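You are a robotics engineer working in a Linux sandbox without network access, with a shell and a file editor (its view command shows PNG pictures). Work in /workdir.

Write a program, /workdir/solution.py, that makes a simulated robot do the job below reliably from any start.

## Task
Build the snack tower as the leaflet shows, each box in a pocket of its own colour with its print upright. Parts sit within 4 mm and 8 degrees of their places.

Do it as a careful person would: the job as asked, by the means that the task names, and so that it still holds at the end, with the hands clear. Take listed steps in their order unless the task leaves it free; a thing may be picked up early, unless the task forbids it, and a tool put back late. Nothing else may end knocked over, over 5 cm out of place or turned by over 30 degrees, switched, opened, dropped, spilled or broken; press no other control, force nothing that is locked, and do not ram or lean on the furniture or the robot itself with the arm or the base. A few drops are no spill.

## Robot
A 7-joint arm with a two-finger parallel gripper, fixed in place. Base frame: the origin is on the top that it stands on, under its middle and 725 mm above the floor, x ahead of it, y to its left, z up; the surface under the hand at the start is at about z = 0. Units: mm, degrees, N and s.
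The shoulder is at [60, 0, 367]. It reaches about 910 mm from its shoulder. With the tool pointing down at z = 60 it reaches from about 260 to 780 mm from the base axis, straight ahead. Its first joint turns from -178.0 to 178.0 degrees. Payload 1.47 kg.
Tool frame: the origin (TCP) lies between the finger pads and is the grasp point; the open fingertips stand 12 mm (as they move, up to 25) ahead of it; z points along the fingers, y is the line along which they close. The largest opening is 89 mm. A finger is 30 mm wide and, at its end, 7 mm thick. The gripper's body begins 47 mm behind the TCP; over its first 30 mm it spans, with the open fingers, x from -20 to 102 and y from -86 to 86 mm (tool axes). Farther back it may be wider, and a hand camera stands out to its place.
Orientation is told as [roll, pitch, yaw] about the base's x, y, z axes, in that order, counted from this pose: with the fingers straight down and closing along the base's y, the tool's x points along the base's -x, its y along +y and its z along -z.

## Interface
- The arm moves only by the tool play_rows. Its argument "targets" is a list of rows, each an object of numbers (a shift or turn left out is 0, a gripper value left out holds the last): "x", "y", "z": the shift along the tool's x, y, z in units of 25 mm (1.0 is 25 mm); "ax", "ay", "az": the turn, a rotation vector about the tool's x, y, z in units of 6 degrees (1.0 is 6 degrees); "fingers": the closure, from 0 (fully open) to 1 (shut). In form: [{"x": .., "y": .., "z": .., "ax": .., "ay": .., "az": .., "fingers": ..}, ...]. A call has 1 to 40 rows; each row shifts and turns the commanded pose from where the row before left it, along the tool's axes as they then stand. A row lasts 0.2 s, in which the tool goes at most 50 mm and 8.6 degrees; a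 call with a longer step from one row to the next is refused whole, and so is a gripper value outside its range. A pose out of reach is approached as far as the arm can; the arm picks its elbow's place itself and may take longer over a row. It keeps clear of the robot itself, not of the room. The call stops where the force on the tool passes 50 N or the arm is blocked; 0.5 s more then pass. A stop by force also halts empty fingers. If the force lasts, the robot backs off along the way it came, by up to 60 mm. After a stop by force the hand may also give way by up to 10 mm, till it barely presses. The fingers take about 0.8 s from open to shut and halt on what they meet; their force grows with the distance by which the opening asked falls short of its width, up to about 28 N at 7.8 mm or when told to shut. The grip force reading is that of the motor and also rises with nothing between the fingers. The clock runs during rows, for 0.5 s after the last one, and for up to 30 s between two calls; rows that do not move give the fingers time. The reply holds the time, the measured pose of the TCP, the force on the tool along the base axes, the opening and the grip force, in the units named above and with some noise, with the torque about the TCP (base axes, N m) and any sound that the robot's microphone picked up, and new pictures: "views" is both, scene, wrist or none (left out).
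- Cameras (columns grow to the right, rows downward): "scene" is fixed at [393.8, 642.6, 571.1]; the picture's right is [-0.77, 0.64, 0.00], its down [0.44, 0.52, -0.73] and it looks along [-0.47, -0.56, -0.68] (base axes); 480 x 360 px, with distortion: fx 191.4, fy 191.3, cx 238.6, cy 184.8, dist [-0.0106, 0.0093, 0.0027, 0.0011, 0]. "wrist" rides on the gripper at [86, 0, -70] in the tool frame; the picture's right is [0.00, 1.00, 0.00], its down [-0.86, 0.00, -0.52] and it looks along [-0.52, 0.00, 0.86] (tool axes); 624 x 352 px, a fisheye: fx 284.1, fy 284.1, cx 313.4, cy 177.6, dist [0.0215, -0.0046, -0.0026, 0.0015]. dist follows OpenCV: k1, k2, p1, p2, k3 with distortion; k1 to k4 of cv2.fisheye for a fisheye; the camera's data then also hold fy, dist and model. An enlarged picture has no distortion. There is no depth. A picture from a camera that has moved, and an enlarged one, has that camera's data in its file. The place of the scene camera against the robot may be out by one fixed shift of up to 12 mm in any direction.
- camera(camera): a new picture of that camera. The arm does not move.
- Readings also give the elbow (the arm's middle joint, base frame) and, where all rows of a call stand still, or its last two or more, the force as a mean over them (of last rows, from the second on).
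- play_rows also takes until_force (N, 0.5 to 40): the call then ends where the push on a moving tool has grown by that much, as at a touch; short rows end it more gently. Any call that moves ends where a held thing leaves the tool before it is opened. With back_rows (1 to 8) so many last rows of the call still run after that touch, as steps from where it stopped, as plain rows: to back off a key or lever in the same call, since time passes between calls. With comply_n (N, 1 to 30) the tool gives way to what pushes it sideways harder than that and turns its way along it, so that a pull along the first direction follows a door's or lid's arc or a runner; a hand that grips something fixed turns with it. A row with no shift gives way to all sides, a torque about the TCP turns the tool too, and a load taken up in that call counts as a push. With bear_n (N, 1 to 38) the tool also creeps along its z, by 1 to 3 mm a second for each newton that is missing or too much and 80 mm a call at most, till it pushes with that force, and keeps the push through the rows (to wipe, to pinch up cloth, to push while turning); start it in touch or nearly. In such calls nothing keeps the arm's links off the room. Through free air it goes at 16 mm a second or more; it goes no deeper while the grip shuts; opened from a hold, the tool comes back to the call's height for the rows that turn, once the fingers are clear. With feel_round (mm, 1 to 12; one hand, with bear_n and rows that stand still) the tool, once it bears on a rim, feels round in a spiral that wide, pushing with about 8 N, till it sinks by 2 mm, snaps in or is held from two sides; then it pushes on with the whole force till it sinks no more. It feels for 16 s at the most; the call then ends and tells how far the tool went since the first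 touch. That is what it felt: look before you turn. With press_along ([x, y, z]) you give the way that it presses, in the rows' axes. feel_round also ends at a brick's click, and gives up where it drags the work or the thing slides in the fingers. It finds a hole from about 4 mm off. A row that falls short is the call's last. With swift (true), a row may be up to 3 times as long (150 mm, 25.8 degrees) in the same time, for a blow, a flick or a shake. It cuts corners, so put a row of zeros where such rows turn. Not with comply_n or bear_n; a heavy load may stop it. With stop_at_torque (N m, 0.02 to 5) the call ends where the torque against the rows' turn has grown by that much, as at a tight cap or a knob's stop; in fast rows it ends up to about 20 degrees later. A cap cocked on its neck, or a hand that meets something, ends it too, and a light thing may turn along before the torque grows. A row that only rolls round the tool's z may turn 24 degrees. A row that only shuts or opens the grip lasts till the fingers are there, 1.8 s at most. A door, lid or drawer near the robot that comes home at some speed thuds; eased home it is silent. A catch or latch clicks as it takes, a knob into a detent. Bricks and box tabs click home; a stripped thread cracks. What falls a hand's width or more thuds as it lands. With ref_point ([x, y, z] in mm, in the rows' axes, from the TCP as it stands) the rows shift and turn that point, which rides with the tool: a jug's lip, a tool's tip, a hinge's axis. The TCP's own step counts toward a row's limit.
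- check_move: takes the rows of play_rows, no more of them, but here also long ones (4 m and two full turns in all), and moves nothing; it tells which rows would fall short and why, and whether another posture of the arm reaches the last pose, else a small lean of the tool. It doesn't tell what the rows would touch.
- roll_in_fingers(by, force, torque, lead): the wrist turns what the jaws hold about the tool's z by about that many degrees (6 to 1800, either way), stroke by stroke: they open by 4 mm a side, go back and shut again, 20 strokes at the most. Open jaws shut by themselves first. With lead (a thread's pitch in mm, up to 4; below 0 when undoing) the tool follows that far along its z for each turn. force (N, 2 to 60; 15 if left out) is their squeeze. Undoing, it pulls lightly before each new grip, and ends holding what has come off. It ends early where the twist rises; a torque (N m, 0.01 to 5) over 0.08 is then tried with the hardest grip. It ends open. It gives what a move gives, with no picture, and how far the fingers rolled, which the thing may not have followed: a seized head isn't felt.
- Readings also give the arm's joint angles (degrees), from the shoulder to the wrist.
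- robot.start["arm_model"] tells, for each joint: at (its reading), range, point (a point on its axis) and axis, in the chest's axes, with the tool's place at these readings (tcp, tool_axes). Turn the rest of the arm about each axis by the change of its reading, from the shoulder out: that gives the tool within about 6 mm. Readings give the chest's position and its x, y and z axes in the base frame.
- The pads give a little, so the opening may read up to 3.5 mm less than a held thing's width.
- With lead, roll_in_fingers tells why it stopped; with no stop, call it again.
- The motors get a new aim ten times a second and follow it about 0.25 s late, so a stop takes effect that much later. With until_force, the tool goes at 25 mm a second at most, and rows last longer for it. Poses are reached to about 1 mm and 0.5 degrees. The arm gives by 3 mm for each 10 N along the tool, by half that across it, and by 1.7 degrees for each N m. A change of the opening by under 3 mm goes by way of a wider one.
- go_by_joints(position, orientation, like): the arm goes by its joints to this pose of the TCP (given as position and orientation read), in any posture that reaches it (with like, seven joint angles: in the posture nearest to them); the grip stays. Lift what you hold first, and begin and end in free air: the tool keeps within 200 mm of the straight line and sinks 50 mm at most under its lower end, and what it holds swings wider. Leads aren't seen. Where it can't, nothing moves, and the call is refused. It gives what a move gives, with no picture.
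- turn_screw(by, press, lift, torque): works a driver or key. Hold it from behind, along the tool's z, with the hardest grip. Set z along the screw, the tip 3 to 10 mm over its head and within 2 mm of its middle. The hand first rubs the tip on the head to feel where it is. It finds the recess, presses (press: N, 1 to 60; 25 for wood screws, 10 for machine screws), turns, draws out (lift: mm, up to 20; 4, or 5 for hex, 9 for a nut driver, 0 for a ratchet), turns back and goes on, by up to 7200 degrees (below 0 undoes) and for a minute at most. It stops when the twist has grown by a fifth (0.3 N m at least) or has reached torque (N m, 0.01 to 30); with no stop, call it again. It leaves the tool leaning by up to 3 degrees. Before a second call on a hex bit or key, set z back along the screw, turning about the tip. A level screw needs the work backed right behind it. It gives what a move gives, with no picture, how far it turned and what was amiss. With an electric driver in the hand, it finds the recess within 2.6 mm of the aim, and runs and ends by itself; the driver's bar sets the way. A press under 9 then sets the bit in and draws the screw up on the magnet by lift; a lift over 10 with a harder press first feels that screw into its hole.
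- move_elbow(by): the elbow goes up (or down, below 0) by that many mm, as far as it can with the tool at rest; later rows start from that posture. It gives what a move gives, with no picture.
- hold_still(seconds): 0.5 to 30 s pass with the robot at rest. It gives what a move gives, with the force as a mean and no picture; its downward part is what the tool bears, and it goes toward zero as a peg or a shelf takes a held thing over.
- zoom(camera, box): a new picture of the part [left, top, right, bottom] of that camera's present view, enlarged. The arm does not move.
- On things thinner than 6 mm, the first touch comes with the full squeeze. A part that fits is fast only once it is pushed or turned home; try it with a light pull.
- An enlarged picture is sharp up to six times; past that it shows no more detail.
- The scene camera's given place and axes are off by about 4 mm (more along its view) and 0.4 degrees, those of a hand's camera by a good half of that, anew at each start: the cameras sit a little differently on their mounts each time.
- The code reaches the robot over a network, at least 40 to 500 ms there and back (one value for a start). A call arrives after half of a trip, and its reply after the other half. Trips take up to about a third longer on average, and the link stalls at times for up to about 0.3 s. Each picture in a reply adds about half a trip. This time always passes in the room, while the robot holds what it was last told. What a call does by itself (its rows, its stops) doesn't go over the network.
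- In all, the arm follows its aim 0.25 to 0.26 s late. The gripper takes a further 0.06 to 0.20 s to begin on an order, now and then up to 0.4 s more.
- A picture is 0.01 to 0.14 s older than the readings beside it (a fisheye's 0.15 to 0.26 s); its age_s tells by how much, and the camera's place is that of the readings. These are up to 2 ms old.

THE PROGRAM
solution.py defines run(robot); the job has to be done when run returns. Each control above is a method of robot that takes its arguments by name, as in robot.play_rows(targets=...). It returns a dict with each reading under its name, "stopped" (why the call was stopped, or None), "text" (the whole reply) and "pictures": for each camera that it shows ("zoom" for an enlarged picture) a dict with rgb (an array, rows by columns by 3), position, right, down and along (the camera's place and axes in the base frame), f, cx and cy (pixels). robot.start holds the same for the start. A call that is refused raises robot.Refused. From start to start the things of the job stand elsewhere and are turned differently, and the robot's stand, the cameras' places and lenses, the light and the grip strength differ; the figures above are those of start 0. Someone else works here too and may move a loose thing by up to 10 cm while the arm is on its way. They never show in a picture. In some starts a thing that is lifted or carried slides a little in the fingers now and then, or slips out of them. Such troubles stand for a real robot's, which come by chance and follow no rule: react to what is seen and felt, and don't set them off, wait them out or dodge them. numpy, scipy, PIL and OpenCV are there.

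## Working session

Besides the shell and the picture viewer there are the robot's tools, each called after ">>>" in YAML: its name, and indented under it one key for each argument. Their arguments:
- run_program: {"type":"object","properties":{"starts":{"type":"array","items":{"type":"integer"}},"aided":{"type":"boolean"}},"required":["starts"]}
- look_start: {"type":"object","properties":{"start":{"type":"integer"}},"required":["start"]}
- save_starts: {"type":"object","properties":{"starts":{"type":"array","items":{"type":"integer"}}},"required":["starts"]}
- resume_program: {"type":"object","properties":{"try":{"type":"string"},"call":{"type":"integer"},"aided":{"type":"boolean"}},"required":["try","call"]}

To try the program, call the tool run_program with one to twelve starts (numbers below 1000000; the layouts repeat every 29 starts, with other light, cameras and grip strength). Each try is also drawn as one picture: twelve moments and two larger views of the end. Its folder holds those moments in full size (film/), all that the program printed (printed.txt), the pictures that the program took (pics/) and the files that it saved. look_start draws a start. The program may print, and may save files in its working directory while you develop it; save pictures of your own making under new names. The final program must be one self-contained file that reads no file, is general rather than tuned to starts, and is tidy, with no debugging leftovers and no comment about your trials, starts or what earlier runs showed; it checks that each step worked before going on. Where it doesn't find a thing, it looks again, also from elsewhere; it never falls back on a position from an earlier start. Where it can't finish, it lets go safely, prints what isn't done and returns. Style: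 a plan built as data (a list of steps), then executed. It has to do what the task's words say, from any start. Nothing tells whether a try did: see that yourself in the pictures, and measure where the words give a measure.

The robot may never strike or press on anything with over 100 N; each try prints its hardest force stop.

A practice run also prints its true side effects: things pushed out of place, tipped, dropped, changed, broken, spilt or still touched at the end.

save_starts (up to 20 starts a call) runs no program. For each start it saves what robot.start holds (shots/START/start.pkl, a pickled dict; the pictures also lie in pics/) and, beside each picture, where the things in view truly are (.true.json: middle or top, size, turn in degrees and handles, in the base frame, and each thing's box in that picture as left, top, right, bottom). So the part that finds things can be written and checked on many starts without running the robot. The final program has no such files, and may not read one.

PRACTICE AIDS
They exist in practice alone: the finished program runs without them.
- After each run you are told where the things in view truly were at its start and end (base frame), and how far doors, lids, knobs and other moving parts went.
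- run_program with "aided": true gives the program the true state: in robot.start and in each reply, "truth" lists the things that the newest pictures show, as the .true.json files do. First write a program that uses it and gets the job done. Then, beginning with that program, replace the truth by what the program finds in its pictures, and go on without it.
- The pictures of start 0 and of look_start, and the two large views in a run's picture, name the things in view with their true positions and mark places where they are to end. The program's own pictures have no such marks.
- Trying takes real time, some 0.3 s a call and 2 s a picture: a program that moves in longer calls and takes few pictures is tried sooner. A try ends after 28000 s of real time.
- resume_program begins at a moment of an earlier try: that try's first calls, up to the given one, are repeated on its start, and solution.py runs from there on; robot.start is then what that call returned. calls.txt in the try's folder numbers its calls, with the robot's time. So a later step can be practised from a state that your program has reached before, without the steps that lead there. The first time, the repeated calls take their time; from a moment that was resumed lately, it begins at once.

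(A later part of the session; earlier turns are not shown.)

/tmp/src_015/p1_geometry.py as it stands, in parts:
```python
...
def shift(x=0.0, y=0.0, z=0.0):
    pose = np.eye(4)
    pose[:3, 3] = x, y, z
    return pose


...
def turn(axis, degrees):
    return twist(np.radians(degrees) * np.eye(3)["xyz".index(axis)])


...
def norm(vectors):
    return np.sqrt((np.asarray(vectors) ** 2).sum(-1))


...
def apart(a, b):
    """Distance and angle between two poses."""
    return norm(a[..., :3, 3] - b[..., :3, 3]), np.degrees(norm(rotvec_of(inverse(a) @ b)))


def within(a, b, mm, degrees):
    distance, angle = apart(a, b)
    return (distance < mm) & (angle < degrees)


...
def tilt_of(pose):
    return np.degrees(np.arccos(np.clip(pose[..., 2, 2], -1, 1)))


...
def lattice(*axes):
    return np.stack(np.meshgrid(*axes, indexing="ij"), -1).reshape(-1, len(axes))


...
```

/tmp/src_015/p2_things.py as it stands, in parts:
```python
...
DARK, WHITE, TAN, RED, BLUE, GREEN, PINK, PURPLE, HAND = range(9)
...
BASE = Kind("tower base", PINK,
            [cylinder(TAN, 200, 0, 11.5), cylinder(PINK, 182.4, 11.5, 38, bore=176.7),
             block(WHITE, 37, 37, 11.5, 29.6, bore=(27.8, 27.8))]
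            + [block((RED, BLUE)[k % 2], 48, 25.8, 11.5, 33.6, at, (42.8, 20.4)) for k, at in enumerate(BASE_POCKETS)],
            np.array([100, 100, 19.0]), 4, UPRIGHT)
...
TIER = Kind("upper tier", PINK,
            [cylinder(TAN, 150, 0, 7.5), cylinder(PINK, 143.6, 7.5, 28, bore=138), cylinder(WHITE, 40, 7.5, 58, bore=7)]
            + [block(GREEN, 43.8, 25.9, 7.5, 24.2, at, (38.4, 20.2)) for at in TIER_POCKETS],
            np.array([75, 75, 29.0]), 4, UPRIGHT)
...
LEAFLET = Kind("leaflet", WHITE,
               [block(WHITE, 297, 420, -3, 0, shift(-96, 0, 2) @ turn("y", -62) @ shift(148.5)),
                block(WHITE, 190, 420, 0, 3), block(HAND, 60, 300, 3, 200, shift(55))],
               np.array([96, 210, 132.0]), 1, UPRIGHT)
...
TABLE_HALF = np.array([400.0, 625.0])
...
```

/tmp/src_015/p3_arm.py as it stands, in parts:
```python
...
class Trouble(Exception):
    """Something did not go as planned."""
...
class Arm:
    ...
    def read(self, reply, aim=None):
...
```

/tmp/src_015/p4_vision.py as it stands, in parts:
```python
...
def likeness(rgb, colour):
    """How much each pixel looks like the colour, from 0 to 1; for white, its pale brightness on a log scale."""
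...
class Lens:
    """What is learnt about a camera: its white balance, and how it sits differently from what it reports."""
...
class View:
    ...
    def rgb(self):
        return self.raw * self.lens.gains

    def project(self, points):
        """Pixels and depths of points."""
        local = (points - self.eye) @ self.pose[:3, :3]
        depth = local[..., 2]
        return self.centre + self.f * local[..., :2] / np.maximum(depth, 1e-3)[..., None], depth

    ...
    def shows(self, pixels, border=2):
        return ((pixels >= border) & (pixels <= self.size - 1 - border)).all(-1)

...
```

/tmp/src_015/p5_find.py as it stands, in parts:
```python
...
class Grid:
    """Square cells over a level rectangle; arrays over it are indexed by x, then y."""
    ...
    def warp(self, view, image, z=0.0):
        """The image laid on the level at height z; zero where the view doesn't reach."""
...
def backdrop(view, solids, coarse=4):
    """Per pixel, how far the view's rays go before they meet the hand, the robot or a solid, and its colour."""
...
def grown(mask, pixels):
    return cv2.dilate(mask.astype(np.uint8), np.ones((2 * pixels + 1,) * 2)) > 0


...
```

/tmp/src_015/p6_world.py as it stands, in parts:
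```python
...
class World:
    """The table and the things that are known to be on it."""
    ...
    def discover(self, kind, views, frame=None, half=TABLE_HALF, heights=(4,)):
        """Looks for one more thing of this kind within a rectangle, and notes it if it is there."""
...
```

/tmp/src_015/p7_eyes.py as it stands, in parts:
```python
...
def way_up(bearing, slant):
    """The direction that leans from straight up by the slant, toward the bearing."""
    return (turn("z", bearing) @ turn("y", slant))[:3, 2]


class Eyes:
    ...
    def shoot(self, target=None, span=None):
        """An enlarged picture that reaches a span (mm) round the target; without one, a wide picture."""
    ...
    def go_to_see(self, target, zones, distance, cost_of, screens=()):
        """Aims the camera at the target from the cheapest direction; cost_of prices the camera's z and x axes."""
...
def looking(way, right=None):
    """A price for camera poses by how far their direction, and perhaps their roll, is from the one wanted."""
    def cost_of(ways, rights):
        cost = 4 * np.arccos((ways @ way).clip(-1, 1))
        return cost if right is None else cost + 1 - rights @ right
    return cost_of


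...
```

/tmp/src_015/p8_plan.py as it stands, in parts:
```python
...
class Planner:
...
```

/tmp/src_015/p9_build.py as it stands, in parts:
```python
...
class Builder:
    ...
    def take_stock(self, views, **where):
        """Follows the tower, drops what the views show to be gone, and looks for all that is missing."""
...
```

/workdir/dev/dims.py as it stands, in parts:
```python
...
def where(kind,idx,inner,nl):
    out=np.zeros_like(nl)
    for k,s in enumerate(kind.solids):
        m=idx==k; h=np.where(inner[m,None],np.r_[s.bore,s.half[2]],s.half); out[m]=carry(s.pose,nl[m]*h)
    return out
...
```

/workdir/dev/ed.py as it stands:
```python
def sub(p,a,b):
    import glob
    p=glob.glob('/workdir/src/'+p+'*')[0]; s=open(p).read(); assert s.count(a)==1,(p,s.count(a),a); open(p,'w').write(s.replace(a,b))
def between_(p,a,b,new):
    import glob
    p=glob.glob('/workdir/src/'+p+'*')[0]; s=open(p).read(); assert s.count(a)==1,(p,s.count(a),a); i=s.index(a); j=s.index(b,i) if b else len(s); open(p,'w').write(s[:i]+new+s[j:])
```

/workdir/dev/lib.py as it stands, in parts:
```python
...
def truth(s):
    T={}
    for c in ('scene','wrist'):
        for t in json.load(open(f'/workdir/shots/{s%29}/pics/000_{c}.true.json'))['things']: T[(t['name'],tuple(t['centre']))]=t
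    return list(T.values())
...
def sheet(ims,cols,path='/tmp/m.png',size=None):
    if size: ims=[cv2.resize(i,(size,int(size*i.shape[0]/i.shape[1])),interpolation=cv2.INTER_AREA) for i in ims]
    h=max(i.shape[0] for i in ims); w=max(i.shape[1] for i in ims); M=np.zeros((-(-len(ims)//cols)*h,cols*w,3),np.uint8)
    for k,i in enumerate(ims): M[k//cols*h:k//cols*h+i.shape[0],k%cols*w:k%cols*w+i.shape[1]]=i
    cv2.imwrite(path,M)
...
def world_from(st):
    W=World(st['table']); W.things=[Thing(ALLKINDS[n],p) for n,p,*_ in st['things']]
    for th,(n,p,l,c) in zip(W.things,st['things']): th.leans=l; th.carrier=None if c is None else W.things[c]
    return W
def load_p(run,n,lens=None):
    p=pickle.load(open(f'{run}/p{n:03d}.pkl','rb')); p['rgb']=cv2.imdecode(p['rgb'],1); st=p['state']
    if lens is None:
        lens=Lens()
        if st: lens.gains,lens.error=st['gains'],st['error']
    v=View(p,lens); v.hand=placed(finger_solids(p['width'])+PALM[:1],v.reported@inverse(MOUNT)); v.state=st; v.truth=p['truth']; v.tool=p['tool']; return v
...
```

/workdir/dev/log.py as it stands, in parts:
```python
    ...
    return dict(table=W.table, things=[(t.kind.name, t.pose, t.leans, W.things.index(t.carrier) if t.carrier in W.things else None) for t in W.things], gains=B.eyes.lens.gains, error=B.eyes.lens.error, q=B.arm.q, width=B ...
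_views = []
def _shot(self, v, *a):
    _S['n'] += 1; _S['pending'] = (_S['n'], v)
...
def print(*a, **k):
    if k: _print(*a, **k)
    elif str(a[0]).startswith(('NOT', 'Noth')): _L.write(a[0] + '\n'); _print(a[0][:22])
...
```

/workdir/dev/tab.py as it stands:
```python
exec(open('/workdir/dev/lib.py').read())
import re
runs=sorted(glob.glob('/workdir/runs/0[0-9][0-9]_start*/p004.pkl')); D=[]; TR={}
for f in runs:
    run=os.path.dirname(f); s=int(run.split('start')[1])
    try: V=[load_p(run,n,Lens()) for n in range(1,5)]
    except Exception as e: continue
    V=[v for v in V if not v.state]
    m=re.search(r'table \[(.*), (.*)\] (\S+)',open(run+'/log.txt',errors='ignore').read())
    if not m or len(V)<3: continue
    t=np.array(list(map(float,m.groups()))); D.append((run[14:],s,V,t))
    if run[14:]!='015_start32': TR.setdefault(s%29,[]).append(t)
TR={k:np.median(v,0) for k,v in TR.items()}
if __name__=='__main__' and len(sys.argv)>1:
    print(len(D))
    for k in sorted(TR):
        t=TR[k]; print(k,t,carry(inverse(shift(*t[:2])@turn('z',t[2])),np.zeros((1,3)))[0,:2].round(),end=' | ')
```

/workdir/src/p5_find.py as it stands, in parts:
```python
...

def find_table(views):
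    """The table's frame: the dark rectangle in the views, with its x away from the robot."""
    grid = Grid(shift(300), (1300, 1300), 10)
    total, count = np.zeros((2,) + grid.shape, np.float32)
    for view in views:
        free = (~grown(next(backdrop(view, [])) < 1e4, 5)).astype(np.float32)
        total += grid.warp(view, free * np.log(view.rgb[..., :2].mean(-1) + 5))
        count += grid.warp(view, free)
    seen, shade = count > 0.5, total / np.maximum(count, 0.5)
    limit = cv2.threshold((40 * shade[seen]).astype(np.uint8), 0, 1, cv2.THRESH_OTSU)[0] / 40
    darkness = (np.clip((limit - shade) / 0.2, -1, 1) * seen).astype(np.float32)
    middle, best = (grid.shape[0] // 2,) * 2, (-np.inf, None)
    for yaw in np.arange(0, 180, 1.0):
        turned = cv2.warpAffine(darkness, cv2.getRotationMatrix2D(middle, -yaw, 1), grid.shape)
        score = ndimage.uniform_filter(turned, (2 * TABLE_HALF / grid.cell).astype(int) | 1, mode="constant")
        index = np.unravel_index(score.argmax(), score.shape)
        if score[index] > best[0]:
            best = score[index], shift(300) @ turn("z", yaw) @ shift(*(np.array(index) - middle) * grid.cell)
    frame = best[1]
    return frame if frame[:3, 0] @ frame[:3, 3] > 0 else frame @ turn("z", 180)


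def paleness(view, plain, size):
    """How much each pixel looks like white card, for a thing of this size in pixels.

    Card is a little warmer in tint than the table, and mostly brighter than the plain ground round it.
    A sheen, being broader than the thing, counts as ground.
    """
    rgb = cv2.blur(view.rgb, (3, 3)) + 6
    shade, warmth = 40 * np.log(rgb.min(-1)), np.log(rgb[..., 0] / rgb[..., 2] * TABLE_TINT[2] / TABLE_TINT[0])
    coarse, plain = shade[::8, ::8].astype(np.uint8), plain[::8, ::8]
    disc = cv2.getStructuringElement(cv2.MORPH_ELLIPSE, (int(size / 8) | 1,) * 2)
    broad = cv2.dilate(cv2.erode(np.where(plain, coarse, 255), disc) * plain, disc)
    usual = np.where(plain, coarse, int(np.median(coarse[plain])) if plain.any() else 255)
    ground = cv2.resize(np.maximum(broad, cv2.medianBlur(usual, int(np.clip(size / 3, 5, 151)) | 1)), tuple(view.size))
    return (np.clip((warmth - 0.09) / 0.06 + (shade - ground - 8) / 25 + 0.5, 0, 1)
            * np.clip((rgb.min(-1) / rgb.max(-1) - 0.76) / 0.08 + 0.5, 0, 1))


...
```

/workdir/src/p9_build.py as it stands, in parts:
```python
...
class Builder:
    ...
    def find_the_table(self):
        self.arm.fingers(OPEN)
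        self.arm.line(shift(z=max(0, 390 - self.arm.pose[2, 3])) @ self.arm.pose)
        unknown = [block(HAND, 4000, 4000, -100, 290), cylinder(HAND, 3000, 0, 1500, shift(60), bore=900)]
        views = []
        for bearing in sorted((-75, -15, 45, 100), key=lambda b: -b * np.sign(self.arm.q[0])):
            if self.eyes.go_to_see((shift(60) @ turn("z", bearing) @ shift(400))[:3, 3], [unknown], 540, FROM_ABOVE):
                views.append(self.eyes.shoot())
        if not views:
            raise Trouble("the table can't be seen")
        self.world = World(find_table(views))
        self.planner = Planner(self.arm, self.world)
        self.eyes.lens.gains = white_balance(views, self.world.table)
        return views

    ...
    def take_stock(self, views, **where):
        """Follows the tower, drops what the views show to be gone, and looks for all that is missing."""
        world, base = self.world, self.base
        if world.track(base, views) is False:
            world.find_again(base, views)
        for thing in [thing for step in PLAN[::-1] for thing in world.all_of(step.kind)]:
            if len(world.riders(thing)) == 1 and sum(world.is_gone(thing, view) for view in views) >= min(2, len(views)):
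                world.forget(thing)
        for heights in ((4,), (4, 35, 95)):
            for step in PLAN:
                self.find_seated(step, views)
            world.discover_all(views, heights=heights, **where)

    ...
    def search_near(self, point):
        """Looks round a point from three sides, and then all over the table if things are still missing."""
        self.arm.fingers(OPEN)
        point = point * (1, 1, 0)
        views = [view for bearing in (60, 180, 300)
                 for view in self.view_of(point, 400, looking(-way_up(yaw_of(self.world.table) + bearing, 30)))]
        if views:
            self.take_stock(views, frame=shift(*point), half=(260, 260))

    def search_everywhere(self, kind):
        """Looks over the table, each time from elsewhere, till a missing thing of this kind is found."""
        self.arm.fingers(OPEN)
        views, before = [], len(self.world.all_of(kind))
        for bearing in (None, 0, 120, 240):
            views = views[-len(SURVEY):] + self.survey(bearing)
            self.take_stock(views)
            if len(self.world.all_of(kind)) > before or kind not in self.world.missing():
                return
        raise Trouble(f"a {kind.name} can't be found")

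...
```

```bash
cd /workdir; cat > /tmp/t.py <<'E'
exec(open('/workdir/dev/tab.py').read())
def find_table2(views, wreg=0.0, c=0.1):
    grid = Grid(shift(), (1300, 1300), 8)
    total, count = np.zeros(grid.shape + (2,), np.float32), np.zeros(grid.shape + (1,), np.float32)
    for view in views:
        free = ndimage.binary_erosion(grid.warp(view, (~grown(next(backdrop(view, [])) < 1e4, 5)).astype(np.float32)) > 0.99, iterations=2)[..., None]
        shade = grid.warp(view, np.log(cv2.blur(view.rgb[..., 0], (3, 3)) + 5))
        slope = np.stack(np.gradient(cv2.blur(shade, (2, 2),) if 0 else shade), -1)
        total += free * slope / (norm(slope)[..., None] + c)
        count += free
    slope = total / np.maximum(count, 1)
    middle, res = np.array(grid.shape) // 2, []
    half = np.round(TABLE_HALF / grid.cell).astype(int)
    cells = (lattice(*map(np.arange, grid.shape)) - middle).reshape(grid.shape + (2,))
    possible = (cells[..., 0] > half[0] / 4) & (np.abs(cells) < half).all(-1)
    for yaw in np.arange(0, 360, 1.0):
        turned = cv2.warpAffine(slope, cv2.getRotationMatrix2D(middle.tolist(), -yaw, 1), grid.shape) @ turn("z", yaw)[:2, :2]
        across = [ndimage.uniform_filter1d(turned[..., k], 2 * half[1 - k], 1 - k) * half[1 - k] for k in (0, 1)]
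        score = sum(side * np.roll(across[k], -side * half[k], k) for k, side in product((0, 1), (-1, 1)))
        score = np.where(possible, score, -np.inf)
        index = np.unravel_index(score.argmax(), score.shape)
        res.append((score[index], turn("z", yaw) @ shift(*cells[index] * grid.cell)))
    return res
for name,s,V,t in D[int(sys.argv[1])::2]:
    t0=time.time(); res=find_table2(V); b=max(res,key=lambda r:r[0]); T=shift(*TR[s%29][:2])@turn('z',TR[s%29][2])
    other=max(r[0] for r in res if not within(r[1],b[1],120,12))
    print(name,len(V),np.round(apart(b[1],T),1),round(b[0]),round(other),f'{time.time()-t0:.1f}s')
E
sed -i "s/^if __name__=='__main__' and len(sys.argv)>1:/if sys.argv[1:]==['x']:/" dev/tab.py
export OMP_NUM_THREADS=1; python3 /tmp/t.py 0 > /tmp/a.txt 2>&1 & python3 /tmp/t.py 1 > /tmp/b.txt 2>&1; wait; paste /tmp/a.txt /tmp/b.txt
```

```text
009_start0 4 [4. 0.] 118 48 0.9s	009_start12 4 [4. 0.] 143 56 0.8s
011_start0 4 [4. 0.] 120 49 0.8s	011_start10 4 [9.8 0.5] 104 42 0.8s
011_start11 4 [13.1  0.5] 89 66 0.8s	011_start13 4 [8.1 0. ] 116 57 0.7s
011_start15 4 [14.  1.] 53 48 0.8s	011_start18 4 [5.7 0. ] 137 63 0.9s
011_start25 4 [5.7 0. ] 69 41 0.7s	011_start9 4 [4.5 0. ] 99 43 0.9s
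012_start1 4 [5.7 0. ] 89 57 0.7s	012_start14 4 [3.1 0. ] 68 60 0.9s
012_start16 4 [13.4  0. ] 71 55 0.9s	012_start17 4 [4.5 0. ] 107 48 0.8s
012_start19 4 [5.7 0. ] 102 59 0.8s	012_start2 4 [7.2 0. ] 99 56 1.0s
012_start3 4 [12.5  0. ] 60 49 0.8s	012_start4 4 [5.7 0. ] 97 62 0.8s
012_start5 4 [4.5 0. ] 95 40 0.8s	012_start6 4 [12.  0.] 68 45 1.0s
012_start7 4 [1.6 0. ] 61 58 0.7s	012_start8 4 [5.7 0. ] 101 48 1.0s
014_start11 4 [13.1  0.5] 90 67 0.7s	014_start14 4 [3.1 0. ] 88 61 0.9s
014_start21 4 [5.7 0. ] 126 70 0.8s	014_start22 4 [4.5 0. ] 116 46 0.9s
014_start23 4 [4.1 0. ] 84 55 0.8s	014_start24 4 [5.4 0.5] 90 57 0.8s
014_start26 4 [7.2 0. ] 103 61 0.8s	014_start27 4 [11.7  0. ] 114 44 0.7s
014_start28 4 [7.2 0. ] 132 60 0.8s	014_start5 4 [4.5 0. ] 120 43 0.9s
014_start7 4 [1.6 0. ] 98 42 0.8s	014_start9 4 [4.5 0. ] 117 43 0.8s
015_start29 4 [8.9 0. ] 121 45 0.8s	015_start32 4 [5.5 0. ] 123 54 0.9s
015_start38 4 [4.5 0. ] 118 45 0.7s	015_start39 4 [5.7 0.5] 75 53 0.8s
015_start42 4 [4.1 0. ] 132 62 0.7s	015_start43 4 [5. 0.] 107 48 0.8s
015_start44 4 [7.8 0. ] 89 44 0.7s	015_start47 4 [5.7 0. ] 113 56 0.8s
015_start50 4 [5.7 0. ] 80 56 0.7s	015_start52 4 [9.8 0. ] 124 52 0.8s
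015_start53 4 [9.  0.5] 119 58 0.7s	015_start54 4 [5.7 0. ] 91 50 0.7s
```

```bash
cd /workdir; cat > /tmp/t.py <<'E'
exec(open('/workdir/dev/tab.py').read())
def find_table2(views, ws):
    grid = Grid(shift(), (1300, 1300), 8)
    total, count = np.zeros(grid.shape + (3,), np.float32), np.zeros(grid.shape + (1,), np.float32)
    for view in views:
        free = grid.warp(view, (~grown(next(backdrop(view, [])) < 1e4, 5)).astype(np.float32)) > 0.99
        shade = grid.warp(view, np.log(cv2.blur(view.rgb, (3, 3)) + 5))
        free = ndimage.binary_erosion(free, iterations=3)[..., None]
        slope = np.stack(np.gradient(cv2.blur(shade[..., 0], (3, 3))), -1)
        total += free * np.dstack([slope / (norm(slope)[..., None] + 0.08), shade[..., 2] - shade[..., 0]])
        count += free
    signs, seen = total / np.maximum(count, 1), count[..., 0] > 0
    blue = np.clip(signs[..., 2], -0.15, 0.3)
    limit = cv2.threshold((128 + 400 * blue[seen]).astype(np.uint8), 0, 1, cv2.THRESH_OTSU)[0] / 400 - 0.32
    signs[..., 2] = np.clip((blue - limit) / 0.05, -1, 1) * seen
    middle, res = np.array(grid.shape) // 2, [[] for w in ws]
    half = np.round(TABLE_HALF / grid.cell).astype(int)
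    cells = (lattice(*map(np.arange, grid.shape)) - middle).reshape(grid.shape + (2,))
    possible = (cells[..., 0] > half[0] / 4) & (np.abs(cells) < half).all(-1)
    for yaw in np.arange(0, 360, 1.0):
        turned = cv2.warpAffine(signs, cv2.getRotationMatrix2D(middle.tolist(), -yaw, 1), grid.shape) @ turn("z", yaw)[:3, :3].astype(np.float32)
        across = [ndimage.uniform_filter1d(turned[..., k], 2 * half[1 - k], 1 - k) * half[1 - k] for k in (0, 1)]
        e = sum(side * np.roll(across[k], -side * half[k], k) for k, side in product((0, 1), (-1, 1)))/half.sum()/2
        a = ndimage.uniform_filter(turned[..., 2], 2 * half)
        for (w1,w2),r in zip(ws,res):
            score = np.where(possible, w1*e+w2*a, -np.inf)
            index = np.unravel_index(score.argmax(), score.shape)
            r.append((score[index], turn("z", yaw) @ shift(*cells[index] * grid.cell)))
    return res
for name,s,V,t in D[int(sys.argv[1])::2]:
    out=[]
    for res in find_table2(V,[(1,0),(0,1),(1,1)]):
        b=max(res,key=lambda r:r[0]); T=shift(*TR[s%29][:2])@turn('z',TR[s%29][2])
        other=max(r[0] for r in res if not within(r[1],b[1],120,12)); d=apart(b[1],T)
        out.append(f'{d[0]:3.0f}/{d[1]:.0f} {100*b[0]:.0f}-{100*other:.0f}')
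    print(name[1:3]+name[9:],' | '.join(out))
E
export OMP_NUM_THREADS=1; python3 /tmp/t.py 0 > /tmp/a.txt 2>&1 & python3 /tmp/t.py 1 > /tmp/b.txt 2>&1; wait; paste /tmp/a.txt /tmp/b.txt
```

```text
090   4/0 46-18 |   9/1 29-26 |   4/0 75-35	0912   4/0 52-21 | 732/16 61-57 |   4/0 87-72
110   4/0 46-18 |   4/0 32-30 |   4/0 78-37	1110  10/0 52-18 |  10/0 27-22 |  10/0 79-30
1111  13/0 35-25 |  12/4 32-30 |  13/0 66-42	1113   8/0 47-24 | 376/138 18-18 |   8/0 58-30
1115  15/1 23-20 | 392/30 22-20 |  14/1 40-27	1118   6/0 51-23 | 522/93 42-42 |   6/0 85-49
1125   6/0 30-15 |  13/0 24-17 |   6/0 53-25	119   4/0 37-16 |  22/2 24-24 |   4/0 62-31
121   6/0 35-22 | 549/167 18-16 |   6/0 50-30	1214   3/0 30-26 |   6/2 19-17 |   3/0 48-42
1216   7/0 36-24 | 313/90 45-45 |   7/0 79-66	1217   4/0 40-18 | 295/147 21-19 |   4/0 55-31
1219   6/0 39-22 |   8/2 35-33 |   6/0 74-53	122   7/0 37-22 | 301/79 36-35 |   7/0 68-55
123   5/0 29-20 |   2/1 27-21 |   5/0 56-28	124   6/0 36-25 |   6/0 23-21 |   6/0 59-41
125   4/0 37-18 | 509/168 22-21 |   4/0 53-32	126   4/0 42-20 |   5/0 33-25 |   4/0 74-35
127   2/0 34-23 | 287/77 38-37 |   2/0 71-56	128   6/0 37-21 |   6/0 24-21 |   6/0 61-32
1411  13/0 35-25 | 433/26 42-39 |  13/0 67-47	1414   8/0 37-24 |  11/2 33-28 |   8/0 69-38
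1421   6/0 48-27 | 533/173 16-15 |   6/0 49-29	1422   4/0 45-17 |   4/0 20-19 |   4/0 65-28
1423   4/0 40-20 |   8/0 25-22 |   4/0 64-29	1424   9/1 44-24 |   8/1 27-27 |   9/1 71-31
1426   7/0 44-24 | 393/90 58-54 |   7/0 85-78	1427  12/0 48-17 |   6/0 24-22 |  12/0 71-33
1428   7/0 50-24 | 659/25 48-44 |   7/0 81-53	145   4/0 47-19 | 357/139 22-21 |   4/0 68-30
147   2/0 49-18 | 305/118 43-42 |   2/0 90-54	149   4/0 46-17 |   4/0 29-26 |   4/0 74-33
1529   9/0 49-18 | 482/18 46-45 |   4/0 81-52	1532   5/0 53-22 |   5/0 32-28 |   5/0 84-35
1538   4/0 47-18 | 427/17 44-42 |   4/0 83-47	1539  10/0 40-20 | 453/20 43-42 |  10/0 73-50
1542   4/0 50-25 | 411/21 31-31 |   4/0 71-36	1543   3/0 44-21 | 306/87 42-41 |   3/0 85-63
1544   7/0 35-17 | 383/29 30-27 |   7/0 54-34	1547   6/0 48-24 | 696/21 62-59 |   6/0 74-69
1550   6/0 44-24 | 435/140 26-25 |   6/0 51-30	1552   4/0 50-19 | 352/13 42-41 |   4/0 85-46
1553   9/1 52-24 | 451/28 24-22 |   9/1 70-30	1554   6/0 39-18 |  13/0 24-22 |   6/0 63-27
```

```bash
cd /workdir; cat > /tmp/e.py <<'E'
exec(open('/workdir/dev/ed.py').read())
between_('p5','def find_table(views):','def paleness','''def table_signs(grid, views):
    """For each cell, which way the views grow lighter (x and y) and whether they are as bluish as the table is."""
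    total, count = np.zeros(grid.shape + (3,), np.float32), np.zeros(grid.shape + (1,), np.float32)
    for view in views:
        free = grid.warp(view, (~grown(next(backdrop(view, [])) < 1e4, 5)).astype(np.float32)) > 0.99
        free = ndimage.binary_erosion(free, iterations=3)[..., None]
        shade = grid.warp(view, np.log(cv2.blur(view.rgb, (3, 3)) + 5))
        slope = np.stack(np.gradient(cv2.blur(shade[..., 0], (3, 3))), -1)
        total += free * np.dstack([slope / (norm(slope)[..., None] + 0.08), shade[..., 2] - shade[..., 0]])
        count += free
    signs, seen = total / np.maximum(count, 1), count[..., 0] > 0
    blue = 400 * np.clip(signs[..., 2] + 0.15, 0, 0.45)
    limit = cv2.threshold(blue[seen].astype(np.uint8), 0, 1, cv2.THRESH_OTSU)[0]
    signs[..., 2] = np.clip((blue - limit) / 20, -1, 1) * seen
    return signs


def find_table(views):
    """The table's frame, and its lead over the next best: a bluish rectangle, darker than what is round it, with the arm on its front."""
    grid = Grid(shift(), (1300, 1300), 8)
    signs, middle, half = table_signs(grid, views), np.array(grid.shape) // 2, np.round(TABLE_HALF / grid.cell).astype(int)
    cells = (lattice(*map(np.arange, grid.shape)) - middle).reshape(grid.shape + (2,))
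    possible = (cells[..., 0] > half[0] / 4) & (np.abs(cells) < half).all(-1)
    scores, frames = [], []
    for yaw in range(360):
        turned = cv2.warpAffine(signs, cv2.getRotationMatrix2D(middle.tolist(), -yaw, 1), grid.shape) @ np.float32(turn("z", yaw)[:3, :3])
        score = 0.5 * ndimage.uniform_filter(turned[..., 2], 2 * half)
        for axis, length in enumerate(2 * half[::-1]):
            edge = ndimage.uniform_filter1d(turned[..., axis], length, 1 - axis) * length / (4 * half.sum())
            score += np.roll(edge, -half[axis], axis) - np.roll(edge, half[axis], axis)
        peaks = possible & (score == cv2.dilate(score, np.ones((21, 21))))
        for k in np.argsort(-score[peaks])[:2]:
            scores.append(score[peaks][k])
            frames.append(turn("z", yaw) @ shift(*cells[peaks][k] * grid.cell))
    scores, best = np.array(scores), frames[np.argmax(scores)]
    return best, scores.max() - scores[~within(np.array(frames), best, 70, 8)].max()


''')
between_('p9','        views = []\n        for bearing in sorted((-75','        self.planner = Planner(self.arm, self.world)','''        views, table = [], None
        for bearings, out, slant in (((-75, -15, 45, 100), 400, 0), ((-110, -60, -10, 40, 90), 700, 36)):
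            for bearing in sorted(bearings, key=lambda b: -b * np.sign(self.arm.q[0])):
                if self.eyes.go_to_see((shift(60) @ turn("z", bearing) @ shift(out))[:3, 3], [unknown], 540, looking(-way_up(bearing, -slant))):
                    views.append(self.eyes.shoot())
            table, lead = find_table(views) if views else (None, 0)
            if lead > 0.12:
                break
        if table is None:
            raise Trouble("the table can't be seen")
        self.world = World(table)
''')
sub('p9','''        world, base = self.world, self.base
        if world.track''','''        world, base = self.world, self.base
        if not views:
            raise Trouble("the camera can't get to where it would see")
        if world.track''')
sub('p9','''        if views:
            self.take_stock(views, frame=shift(*point), half=(260, 260))''','''        self.take_stock(views, frame=shift(*point), half=(260, 260))''')
sub('p9','''        if views:
            self.take_stock(views)''','''        self.take_stock(views)''')
E
python3 /tmp/e.py; cat > /tmp/t.py <<'E'
exec(open('/workdir/dev/tab.py').read())
for name,s,V,t in D[int(sys.argv[1])::2]:
    t0=time.time(); b,lead=find_table(V); T=shift(*TR[s%29][:2])@turn('z',TR[s%29][2]); d=apart(b,T)
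    print(name[1:3]+name[9:],f'{d[0]:.0f}/{d[1]:.0f} {100*lead:.0f}',end=' | ')
print(time.time()-t0)
E
export OMP_NUM_THREADS=1; python3 /tmp/t.py 0 > /tmp/a.txt 2>&1 & python3 /tmp/t.py 1 > /tmp/b.txt 2>&1; wait; cat /tmp/a.txt /tmp/b.txt
```

```text
090 4/0 32 | 110 4/0 30 | 1111 13/0 19 | 1115 14/1 12 | 1125 6/0 17 | 121 6/0 13 | 1216 7/0 13 | 1219 6/0 19 | 123 5/0 17 | 125 4/0 13 | 127 2/0 15 | 1411 13/0 17 | 1421 6/0 25 | 1423 4/0 21 | 1426 7/0 15 | 1428 7/0 30 | 147 2/0 26 | 1529 4/0 29 | 1538 4/0 27 | 1542 4/0 26 | 1544 7/0 21 | 1550 6/0 17 | 1553 9/1 34 | 1.0688250064849854
0912 4/0 25 | 1110 10/0 37 | 1113 8/0 26 | 1118 6/0 32 | 119 4/0 17 | 1214 3/0 5 | 1217 4/0 15 | 122 7/0 15 | 124 6/0 16 | 126 4/0 29 | 128 6/0 17 | 1414 8/0 21 | 1422 4/0 26 | 1424 9/1 27 | 1427 12/0 29 | 145 4/0 25 | 149 4/0 26 | 1532 5/0 36 | 1539 10/0 14 | 1543 3/0 22 | 1547 6/0 19 | 1552 4/0 27 | 1554 6/0 25 | 1.0636391639709473
```

```bash
cd /workdir; grep -a -n "" runs/015_start53/log.txt | grep -av "JOINTS\|REFUSED" | awk -F'[][v]' '{split($3,a,"]"); if (a[1]>=40 && a[1]<=58) print}' | cut -c1-210 | head -70
```

```text
83:[298s v40]   hold [1.0, 40.0] d [0.3, -0.2, 0.4] [-0.3, 0.3, -0.4] w 17.6  ERR[1.3, -0.3, -1.2] tilt0.5/1 yaw1.7
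84:[298s v40]   track tower [444.0, -11.0, 19.0]t0 True [0.84, 189.0] moved [0.2, 0.1]  ERR[0.0, -1.6, 0.2] tilt0.0/0 yaw0.2
85:[298s v40]   carrier [0.87, 142.0] d [0.1, 0.1]  ERR[0.1, -1.5, 0.2] tilt0.0/0 yaw0.1
86:[303s v40]   lower short 21.5 off [-0.9, -0.0] F [-0.3, -0.6, 0.6]
87:[308s v40]   lower short 21.2 off [-1.0, -0.8] F [-0.2, 0.7, 0.7]
88:[313s v40]   lower short 18.7 off [-0.3, 1.4] F [0.6, 0.2, -0.9]
89:[320s v40]   lower short -0.7 off [0.4, 1.0] F [-0.3, 1.1, 0.1]
90:[323s v41]   track tower [444.0, -10.0, 19.0]t0 True [0.83, 236.0] moved [0.5, 0.3]  ERR[-0.3, -1.3, 0.2] tilt0.0/0 yaw0.5
91:[323s v41]   carrier [0.9, 160.0] d [0.1, 0.1]  ERR[-0.2, -1.3, 0.2] tilt0.1/0 yaw0.4
92:[323s v41]   track red wa[396.0, 38.0, 52.0]t1 True [0.97, 31.0] moved [1.0, 1.1]  ERR[-0.5, -1.0, 0.2] tilt1.2/0 yaw2.6
93:[328s v42]   track red wa[368.0, 108.0, 16.0]t97L True [1.0, 56.0] moved [0.2, 0.4]  ERR[0.4, -1.4, 0.5] tilt97.1/83 yaw0.5
94:[328s v42]   print -0.304
95:[333s v43]   track red wa[368.0, 108.0, 15.0]t83L True [0.99, 55.0] moved [0.2, 0.3]  ERR[0.3, -1.5, 0.5] tilt83.2/83 yaw0.5
96:[333s v43]   print 0.308
97:[333s v43] PLAN red wa[368.0, 108.0, 15.0]t83L cost 12.7 w40 lean 10/75 to [394.0, -286.0, 0.0] t0 8.9s
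99:[350s v44]   track red wa[369.0, 107.0, 16.0]t83L True [0.98, 89.0] moved [0.3, 0.3]  ERR[0.6, -1.5, 0.7] tilt83.2/83 yaw0.7
100:[372s v45]   hold [0.99, 70.0] d [-1.6, -0.2, 0.1] [-0.9, -0.8, -0.1] w 39.3  ERR[-0.3, -1.0, 0.1] tilt0.6/0 yaw-0.9
101:[373s v45]   touch [-0.1, -0.4, 0.5] [383.7, -303.8, 72.1]
102:[374s v45] TROUBLE lowering: stopped in row 2: the force on the tool changed by as much as was asked; the commanded pose now lies on the row's line, as far along as the tool got
103:[378s v46]   hold [0.98, 70.0] d [-0.2, -0.3, 0.1] [0.1, 0.1, 0.2] w 39.3  ERR[0.0, -0.3, 0.1] tilt0.3/1 yaw0.1
104:[380s v46]   touch [0.4, 0.3, 1.0] [384.0, -353.0, 75.0]
105:[385s v46] forget red wa[394.0, -335.0, 68.0]t0L
106:[395s v49]   track tower [444.0, -9.0, 19.0]t0 True [0.76, 804.0] moved [1.4, 0.5]  ERR[0.4, -0.1, 0.2] tilt0.0/0 yaw-0.0
107:[395s v49] discover upper tier upper [348.0, -272.0, 29.0]t0 [0.76, 11814.39, 0.55] 0.6s
108:[395s v49] discover red wafer box red wa[376.0, -384.0, 13.0]t90L [0.87, 5003.42, 0.8] 1.2s
109:[402s v50]   track red wa[376.0, -384.0, 13.0]t90L True [1.0, 56.0] moved [0.0, 0.5]  ERR[-0.1, -0.9, -0.1] tilt89.8/90 yaw0.0
110:[402s v50]   print -0.298
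111:[405s v51]   track red wa[376.0, -383.0, 13.0]t90L True [1.0, 96.0] moved [0.5, 0.3]  ERR[0.2, -0.5, 0.4] tilt89.8/90 yaw0.1
112:[405s v51]   print 0.332
113:[405s v51] PLAN red wa[376.0, -383.0, 13.0]t90L cost 7.6 w40 lean 46/45 to [493.0, 39.0, 12.0] t0 0.7s
114:[413s v52]   track red wa[375.0, -385.0, 14.0]t92L True [1.0, 26.0] moved [3.4, 2.7]  ERR[-0.6, -1.8, 1.5] tilt92.5/90 yaw0.6
115:[413s v52] TROUBLE the red wafer box has shifted
116:[416s v53]   track red wa[376.0, -384.0, 9.0]t90 True [0.95, 84.0] moved [0.0, 0.0]  ERR[0.1, -1.1, -4.0] tilt90.0/90 yaw-0.1
117:[416s v53]   print 0.358
118:[418s v54]   track red wa[375.0, -384.0, 14.0]t89L True [0.99, 76.0] moved [0.6, 0.8]  ERR[-1.0, -0.9, 0.6] tilt89.4/90 yaw-0.3
119:[418s v54]   print 0.398
120:[418s v54] PLAN red wa[375.0, -384.0, 14.0]t89L cost 8.3 w40 lean 62/28 to [493.0, 39.0, 12.0] t0 6.5s
121:[432s v55]   track red wa[375.0, -384.0, 14.0]t89L False [0.03, 96.0] moved [0.0, 0.0]  ERR[-60.0, 64.1, 4.6] tilt89.4/90 yaw-0.3
122:[432s v55] forget red wa[375.0, -384.0, 14.0]t89L
123:[432s v55] TROUBLE the red wafer box isn't where it was
124:[443s v58]   track tower [444.0, -9.0, 19.0]t0 True [0.73, 569.0] moved [0.1, 0.0]  ERR[0.3, -0.2, 0.1] tilt0.0/0 yaw-0.0
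125:[443s v58] discover red wafer box red wa[436.0, -449.0, 9.0]t90 [0.91, 6563.57, 0.88] 1.3s
```

```bash
cd /workdir; grep -a "discover" runs/015_start53/log.txt | head -24 | cut -c1-150; grep -a "v1[0-9]\] discover.*FAIL" runs/015_start*/log.txt runs/014_start*/log.txt | grep -v start32 | cut -c6-150 | head -20
```

```text
[39s v11] discover leaflet leafle[672.0, 177.0, 132.0]t0 [0.31, 426033.92, 0.8] 2.6s
[39s v11] discover tower base tower [446.0, -5.0, 19.0]t0 [0.43, 18988.01, 0.33] 2.1s
[58s v15] discover upper tier FAIL upper [694.0, 200.0, 29.0]t0 [0.0, 0.0, 0.0] 5.5s
[58s v15] discover wafer board wafer [678.0, -240.0, 10.0]t0 [0.9, 371885.24, 0.93] 4.0s
[58s v15] discover wafer board wafer [214.0, 206.0, 10.0]t0 [0.76, 390425.77, 0.94] 3.3s
[58s v15] discover red wafer box red wa[368.0, 108.0, 16.0]t97L [0.85, 19762.83, 0.87] 4.4s
[58s v15] discover red wafer box red wa[402.0, 395.0, 40.0]t0 [0.93, 3995.31, 0.9] 3.8s
[58s v15] discover red wafer box red wa[249.0, 93.0, 48.0]t0 [0.83, 5573.9, 0.7] 4.4s
[58s v15] discover red wafer box red wa[468.0, 192.0, 20.0]t90 [0.58, 8668.3, 0.93] 5.0s
[58s v15] discover blue wafer box blue w[277.0, -145.0, 40.0]t0 [0.92, 5415.86, 0.85] 4.8s
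[58s v15] discover blue wafer box blue w[301.0, 38.0, 40.0]t0 [0.89, 9016.49, 0.86] 5.0s
[58s v15] discover blue wafer box blue w[1.0, 298.0, 40.0]t0 [0.89, 4374.28, 0.85] 4.2s
[58s v15] discover blue wafer box blue w[446.0, 354.0, 40.0]t0 [0.92, 3807.65, 0.83] 4.4s
[58s v15] discover green mint box green [614.0, 16.0, 28.0]t0 [0.82, 8195.33, 0.94] 4.1s
[58s v15] discover green mint box green [514.0, -434.0, 28.0]t0 [0.83, 3421.25, 0.88] 3.7s
[58s v15] discover green mint box green [759.0, -345.0, 36.0]t0 [0.89, 4762.88, 0.8] 3.5s
[58s v15] discover green mint box green [668.0, -169.0, 36.0]t0 [0.88, 3999.27, 0.7] 3.9s
[58s v15] discover flower topper flower[589.0, -72.0, 35.0]t0 [0.73, 8955.61, 0.6] 5.5s
[58s v15] discover centre post centre[475.0, 161.0, 50.0]t0 [0.72, 25950.22, 0.99] 6.8s
[395s v49] discover upper tier upper [348.0, -272.0, 29.0]t0 [0.76, 11814.39, 0.55] 0.6s
[395s v49] discover red wafer box red wa[376.0, -384.0, 13.0]t90L [0.87, 5003.42, 0.8] 1.2s
[443s v58] discover red wafer box red wa[436.0, -449.0, 9.0]t90 [0.91, 6563.57, 0.88] 1.3s
015_start47/log.txt:[70s v15] discover upper tier FAIL upper [22.0, 14.0, 29.0]t0 [0.05, 0.0, 0.0] 5.8s
015_start47/log.txt:[116s v19] discover centre post FAIL centre[-29.0, -144.0, 45.0]t88L [0.5, 139.51, 0.71] 3.7s
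015_start47/log.txt:[116s v19] discover centre post FAIL centre[-18.0, -155.0, 56.0]t89L [0.51, 155.36, 0.75] 8.1s
015_start53/log.txt:[58s v15] discover upper tier FAIL upper [694.0, 200.0, 29.0]t0 [0.0, 0.0, 0.0] 5.5s
015_start54/log.txt:[68s v15] discover upper tier FAIL upper [221.0, -677.0, 29.0]t0 [0.0, 0.0, 0.0] 4.8s
014_start11/log.txt:[83s v15] discover centre post FAIL centre[496.0, 57.0, 56.0]t10L [0.0, -2195.01, -0.26] 8.6s
014_start24/log.txt:[95s v15] discover centre post FAIL centre[569.0, -598.0, 21.0]t90 [0.02, 13777.67, 0.98] 7.6s
014_start28/log.txt:[78s v15] discover upper tier FAIL upper [608.0, 128.0, 29.0]t0 [0.0, 0.0, 0.0] 5.6s
```

```bash
cd /workdir; cat dev/all.py; cat > /tmp/t.py <<'E'
exec(open('/workdir/dev/lib.py').read())
_b=World.best_sighting
def bs(s,search,lying,leaning):
    o=_b(s,search,lying,leaning); print('   ',o.thing.middle.round(),tilt_of(o.thing.pose).round(),o.thing.leans,np.round(o[1:],2),search.least_area); return o
World.best_sighting=bs
for a in sys.argv[1:]:
    run=glob.glob('/workdir/runs/*'+a)[-1]; st=load_p(run,16).state; lens=Lens(); lens.gains,lens.error=st['gains'],st['error']
    V=[load_p(run,n,lens) for n in range(1,16)]; W=world_from(st); W.things=[t for t in W.things if t.kind in (LEAFLET,BASE)]
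    print(a,[(t['centre'],t['tilt']) for t in truth(int(a.split('start')[1])) if t['name']=='upper tier']); W.discover(TIER,V)
E
export OMP_NUM_THREADS=1; python3 /tmp/t.py 015_start53 015_start47 > /tmp/a.txt 2>&1 & python3 /tmp/t.py 015_start54 014_start28 > /tmp/b.txt 2>&1; wait; cat /tmp/a.txt /tmp/b.txt; grep -a -h "v15\] discover upper tier upper" runs/01[245]*/log.txt | cut -c30-120 | tr '\n' '|'
```

```text
# full discovery regression on recorded surveys
src=open('/workdir/dev/pd.py').read().split("if __name__")[0]; exec(src)
for name in sys.argv[1:]:
    run='runs/'+name; n=int(re.search(r'v(\d+)\] lens',open(run+'/log.txt',errors='ignore').read())[1]); st=load_p(run,n+1).state
    lens=Lens(); lens.gains=st['gains']; V=[load_p(run,k,lens) for k in range(1,n+1)]; W=World(st['table']); t=time.time()
    W.discover(LEAFLET,V[:-4]); b=W.discover(BASE,V[:-4])
    for reach in (8,4,2): fit(b,V,W.scenery(b),reach=reach,lens=lens)
    L=W.all_of(LEAFLET)[0]; fit(L,V,W.scenery(L),reach=10); W.discover_all(V); L0=world_from(st).all_of(LEAFLET)[0]
    T={(x['name'],tuple(x['centre'])):x for v in V for x in v.truth or []}
    print(name,'lens',np.round(apart(lens.error,st['error']),2),'leaflet',np.round(apart(L.pose,L0.pose),1),[k.name for k in W.missing()],compare(W.things,list(T.values())),f'{time.time()-t:.0f}s',flush=True)
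015_start53 [([348.0, -272.0, 29.0], 0)]
    [ 349. -274.   29.] 0.0 False [   0.62 3103.03    0.19] 4059.9294
    [737. 223.  29.] 0.0 False [0. 0. 0.] 4059.9294
    [685. 287.  29.] 0.0 False [0.15 0.   0.  ] 4059.9294
015_start47 [([248.0, -413.0, 35.0], 5)]
    [ 248. -413.   35.] 4.0 True [   0.65 -889.03   -0.04] 4059.9294
    [595. 123.  29.] 0.0 False [0. 0. 0.] 4059.9294
    [598.  54.  29.] 0.0 False [0. 0. 0.] 4059.9294
015_start54 [([-140.0, -359.0, 37.0], 0)]
    [-140. -358.   37.] 1.0 True [   0.64 1027.7     0.03] 4059.9294
    [ 212. -597.   29.] 0.0 False [0. 0. 0.] 4059.9294
    [39. 32. 29.] 0.0 False [0.05 0.   0.  ] 4059.9294
014_start28 [([358.0, -358.0, 37.0], 0)]
    [ 357. -358.   37.] 1.0 True [   0.64 1004.62    0.04] 4059.9294
    [154. -32.  36.] 6.0 True [    0.08 -6290.19    -0.41] 4059.9294
    [10. 68. 29.] 0.0 False [0.02 0.   0.  ] 4059.9294
 upper [430.0, -750.0, 38.0]t1L [0.79, 21051.88, 0.52] 2.9s| upper [784.0, -401.0, 35.0]t1L [0.73, 18412.28, 0.48] 2.8s| upper [754.0, -159.0, 38.0]t0L [0.73, 15893.7, 0.59] 3.2s| upper [368.0, -649.0, 38.0]t0L [0.69, 11363.49, 0.37] 2.9s|r upper [703.0, 390.0, 37.0]t0L [0.74, 17071.38, 0.55] 3.1s| upper [334.0, -786.0, 37.0]t0L [0.72, 18417.92, 0.55] 2.7s| upper [802.0, -299.0, 37.0]t1L [0.74, 16606.56, 0.47] 2.6s| upper [401.0, -716.0, 37.0]t1L [0.71, 18959.3, 0.48] 2.6s| upper [439.0, -618.0, 37.0]t1L [0.77, 21268.93, 0.57] 3.0s| upper [697.0, -198.0, 36.0]t1L [0.75, 11719.2, 0.38] 2.8s| upper [769.0, -283.0, 37.0]t1L [0.73, 16576.53, 0.51] 2.8s| upper [400.0, -760.0, 37.0]t1L [0.77, 22425.71, 0.57] 2.7s| upper [723.0, 338.0, 37.0]t0L [0.71, 16131.48, 0.47] 2.4s| upper [784.0, -401.0, 36.0]t1L [0.7, 14740.86, 0.43] 2.6s| upper [326.0, -784.0, 37.0]t1L [0.72, 16007.28, 0.44] 2.5s|r upper [441.0,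 -600.0, 37.0]t1L [0.75, 18779.34, 0.49] 2.7s|r upper [382.0, -738.0, 37.0]t1L [0.69, 14283.64, 0.37] 2.6s| upper [348.0, -272.0, 29.0]t0 [0.72, 9724.01, 0.46] 2.8s| upper [370.0, -758.0, 37.0]t7L [0.71, 18345.7, 0.47] 2.4s| upper [413.0, -709.0, 37.0]t0L [0.74, 21963.97, 0.52] 2.3s| upper [438.0, -618.0, 37.0]t1L [0.74, 19017.72, 0.48] 2.5s|r upper [769.0, -283.0, 37.0]t1L [0.7, 14165.89, 0.49] 2.6s| upper [329.0, -728.0, 37.0]t0L [0.68, 16573.02, 0.45] 2.2s| upper [373.0, -530.0, 36.0]t1L [0.65, 10705.57, 0.33] 2.7s| upper [331.0, -728.0, 36.0]t1L [0.72, 13804.13, 0.39] 2.4s| upper [712.0, -233.0, 37.0]t1L [0.69, 18043.57, 0.53] 2.3s| upper [374.0, -726.0, 37.0]t0L [0.67, 13489.73, 0.37] 2.5s| upper [784.0, -402.0, 37.0]t1L [0.68, 15799.43, 0.5] 2.3s| upper [804.0, 411.0, 38.0]t0L [0.72, 19336.7, 0.48] 2.8s| upper [326.0, -785.0, 37.0]t0L [0.71, 14163.77, 0.41] 2.1s| upper [382.0, -739.0, 37.0]t0L [0.67, 16921.83, 0.44] 2.4s|
```

```bash
cd /workdir; grep -a -h "discover tower base" runs/01[245]*/log.txt | sed 's/.*t0//; s/ [0-9.]*s$//' | tr '\n' ' '; echo; grep -a -h "discover leaflet" runs/01[245]*/log.txt | sed 's/.*t0//; s/ [0-9.]*s$//' | tr '\n' ' '; cat > /tmp/t.py <<'E'
exec(open('/workdir/dev/lib.py').read())
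ims=[]
for a,c in (('015_start47',(248,-413,35)),('015_start54',(-140,-359,37))):
    run=glob.glob('/workdir/runs/*'+a)[-1]; st=load_p(run,16).state; lens=Lens(); lens.gains,lens.error=st['gains'],st['error']
    V=[load_p(run,n,lens) for n in range(1,16)]; k=0
    for v in V:
        p,d=v.project(np.array(c,float))
        if d>0 and v.shows(p,60) and k<3:
            k+=1; h=int(90*v.f/d); crop=cv2.getRectSubPix(v.rgb.astype(np.float32),(2*h,2*h),tuple(map(float,p))); crop=cv2.resize(crop,(200,200))
            ims+=[np.clip(crop[...,::-1]*1.5,0,255).astype(np.uint8),(255*np.dstack([0*crop[...,0],likeness(crop,GREEN),likeness(crop,PINK)])).astype(np.uint8)]
sheet(ims,6)
E
OMP_NUM_THREADS=1 python3 /tmp/t.py
```

```text
 [0.64, 43299.77, 0.61]  [0.53, 51968.41, 0.67]  [0.0, 0.0, 0.0]  [0.0, 0.0, 0.0]  [0.0, 0.0, 0.0]  [0.0, 0.0, 0.0]  [0.0, 0.0, 0.0]  [0.0, 0.0, 0.0]  [0.0, 0.0, 0.0]  [0.0, 0.0, 0.0]  [0.04, 0.0, 0.0]  [0.04, 0.0, 0.0]  [0.04, 0.0, 0.0]  [0.04, 0.0, 0.0]  [0.03, 0.0, 0.0]  [0.03, 0.0, 0.0]  [0.03, 0.0, 0.0]  [0.04, 0.0, 0.0]  [0.66, 12032.85, 0.35]  [0.7, 39882.32, 0.7]  [0.64, 34852.15, 0.66]  [0.52, 38977.31, 0.55]  [0.55, 49678.82, 0.7]  [0.6, 39859.47, 0.66]  [0.12, -20311.46, -0.56]  [0.12, -20311.46, -0.56]  [0.12, -20311.46, -0.56]  [0.12, -20311.46, -0.56]  [0.0, 0.0, 0.0]  [0.0, 0.0, 0.0]  [0.0, 0.0, 0.0]  [0.0, 0.0, 0.0]  [0.02, 0.0, 0.0]  [0.02, 0.0, 0.0]  [0.02, 0.0, 0.0]  [0.02, 0.0, 0.0]  [0.02, 0.0, 0.0]  [0.02, 0.0, 0.0]  [0.02, 0.0, 0.0]  [0.0, 0.0, 0.0]  [0.71, 11814.84, 0.3]  [0.69, 46646.44, 0.69]  [0.61, 41735.92, 0.68]  [0.47, 38450.93, 0.56]  [0.46, 31779.49, 0.53]  [0.64, 44983.42, 0.65]  [0.65, 53704.16, 0.65]  [0.51, 48192.89, 0.65]  [0.62, 40606.86, 0.63]  [0.74, 43633.34, 0.67]  [0.56, 32399.83, 0.52]  [0.6, 23939.43, 0.52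]  [0.52, 22258.43, 0.43]  [0.65, 33555.44, 0.56]  [0.45, 35902.57, 0.49]  [0.55, 38148.37, 0.59]  [0.43, 24820.16, 0.44]  [0.55, 36784.61, 0.59]  [0.53, 33959.01, 0.52]  [0.61, 16415.26, 0.61]  [0.67, 38389.13, 0.59]  [0.4, 35467.34, 0.54]  [0.66, 36283.83, 0.58]  [0.55, 45075.54, 0.64]  [0.67, 38232.57, 0.5]  [0.49, 36587.11, 0.47]  [0.43, 21678.77, 0.33]  [0.53, 35304.01, 0.57]  [0.43, 18988.01, 0.33]  [0.56, 38846.13, 0.58] 
 [0.49, 380047.37, 0.7]  [0.51, 357138.01, 0.71]  [0.66, 360095.44, 0.74]  [0.64, 394120.96, 0.7]  [0.5, 411148.22, 0.74]  [0.62, 373326.87, 0.69]  [0.6, 305904.92, 0.69]  [0.73, 406733.07, 0.75]  [0.54, 379384.72, 0.67]  [0.39, 311973.44, 0.72]  [0.53, 343852.17, 0.75]  [0.6, 373206.73, 0.68]  [0.63, 297579.51, 0.64]  [0.5, 367437.11, 0.72]  [0.52, 370571.68, 0.7]  [0.74, 369083.68, 0.68]  [0.53, 333900.83, 0.66]  [0.52, 338727.1, 0.7]  [0.43, 306165.88, 0.68]  [0.5, 301228.02, 0.63]  [0.37, 482366.69, 0.76]  [0.5, 375928.4, 0.68]  [0.37, 377794.19, 0.75]  [0.48, 385303.83, 0.71]  [0.38, 497208.64, 0.84]  [0.26, 99846.12, 0.6]  [0.55, 465600.85, 0.83]  [0.48, 400271.4, 0.79]  [0.55, 462001.29, 0.81]  [0.5, 448014.81, 0.79]  [0.63, 436696.12, 0.82]  [0.47, 574314.69, 0.82]  [0.29, 426193.07, 0.83]  [0.4, 451955.31, 0.79]  [0.31, 426033.92, 0.8]  [0.57, 478797.87, 0.85] 
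```

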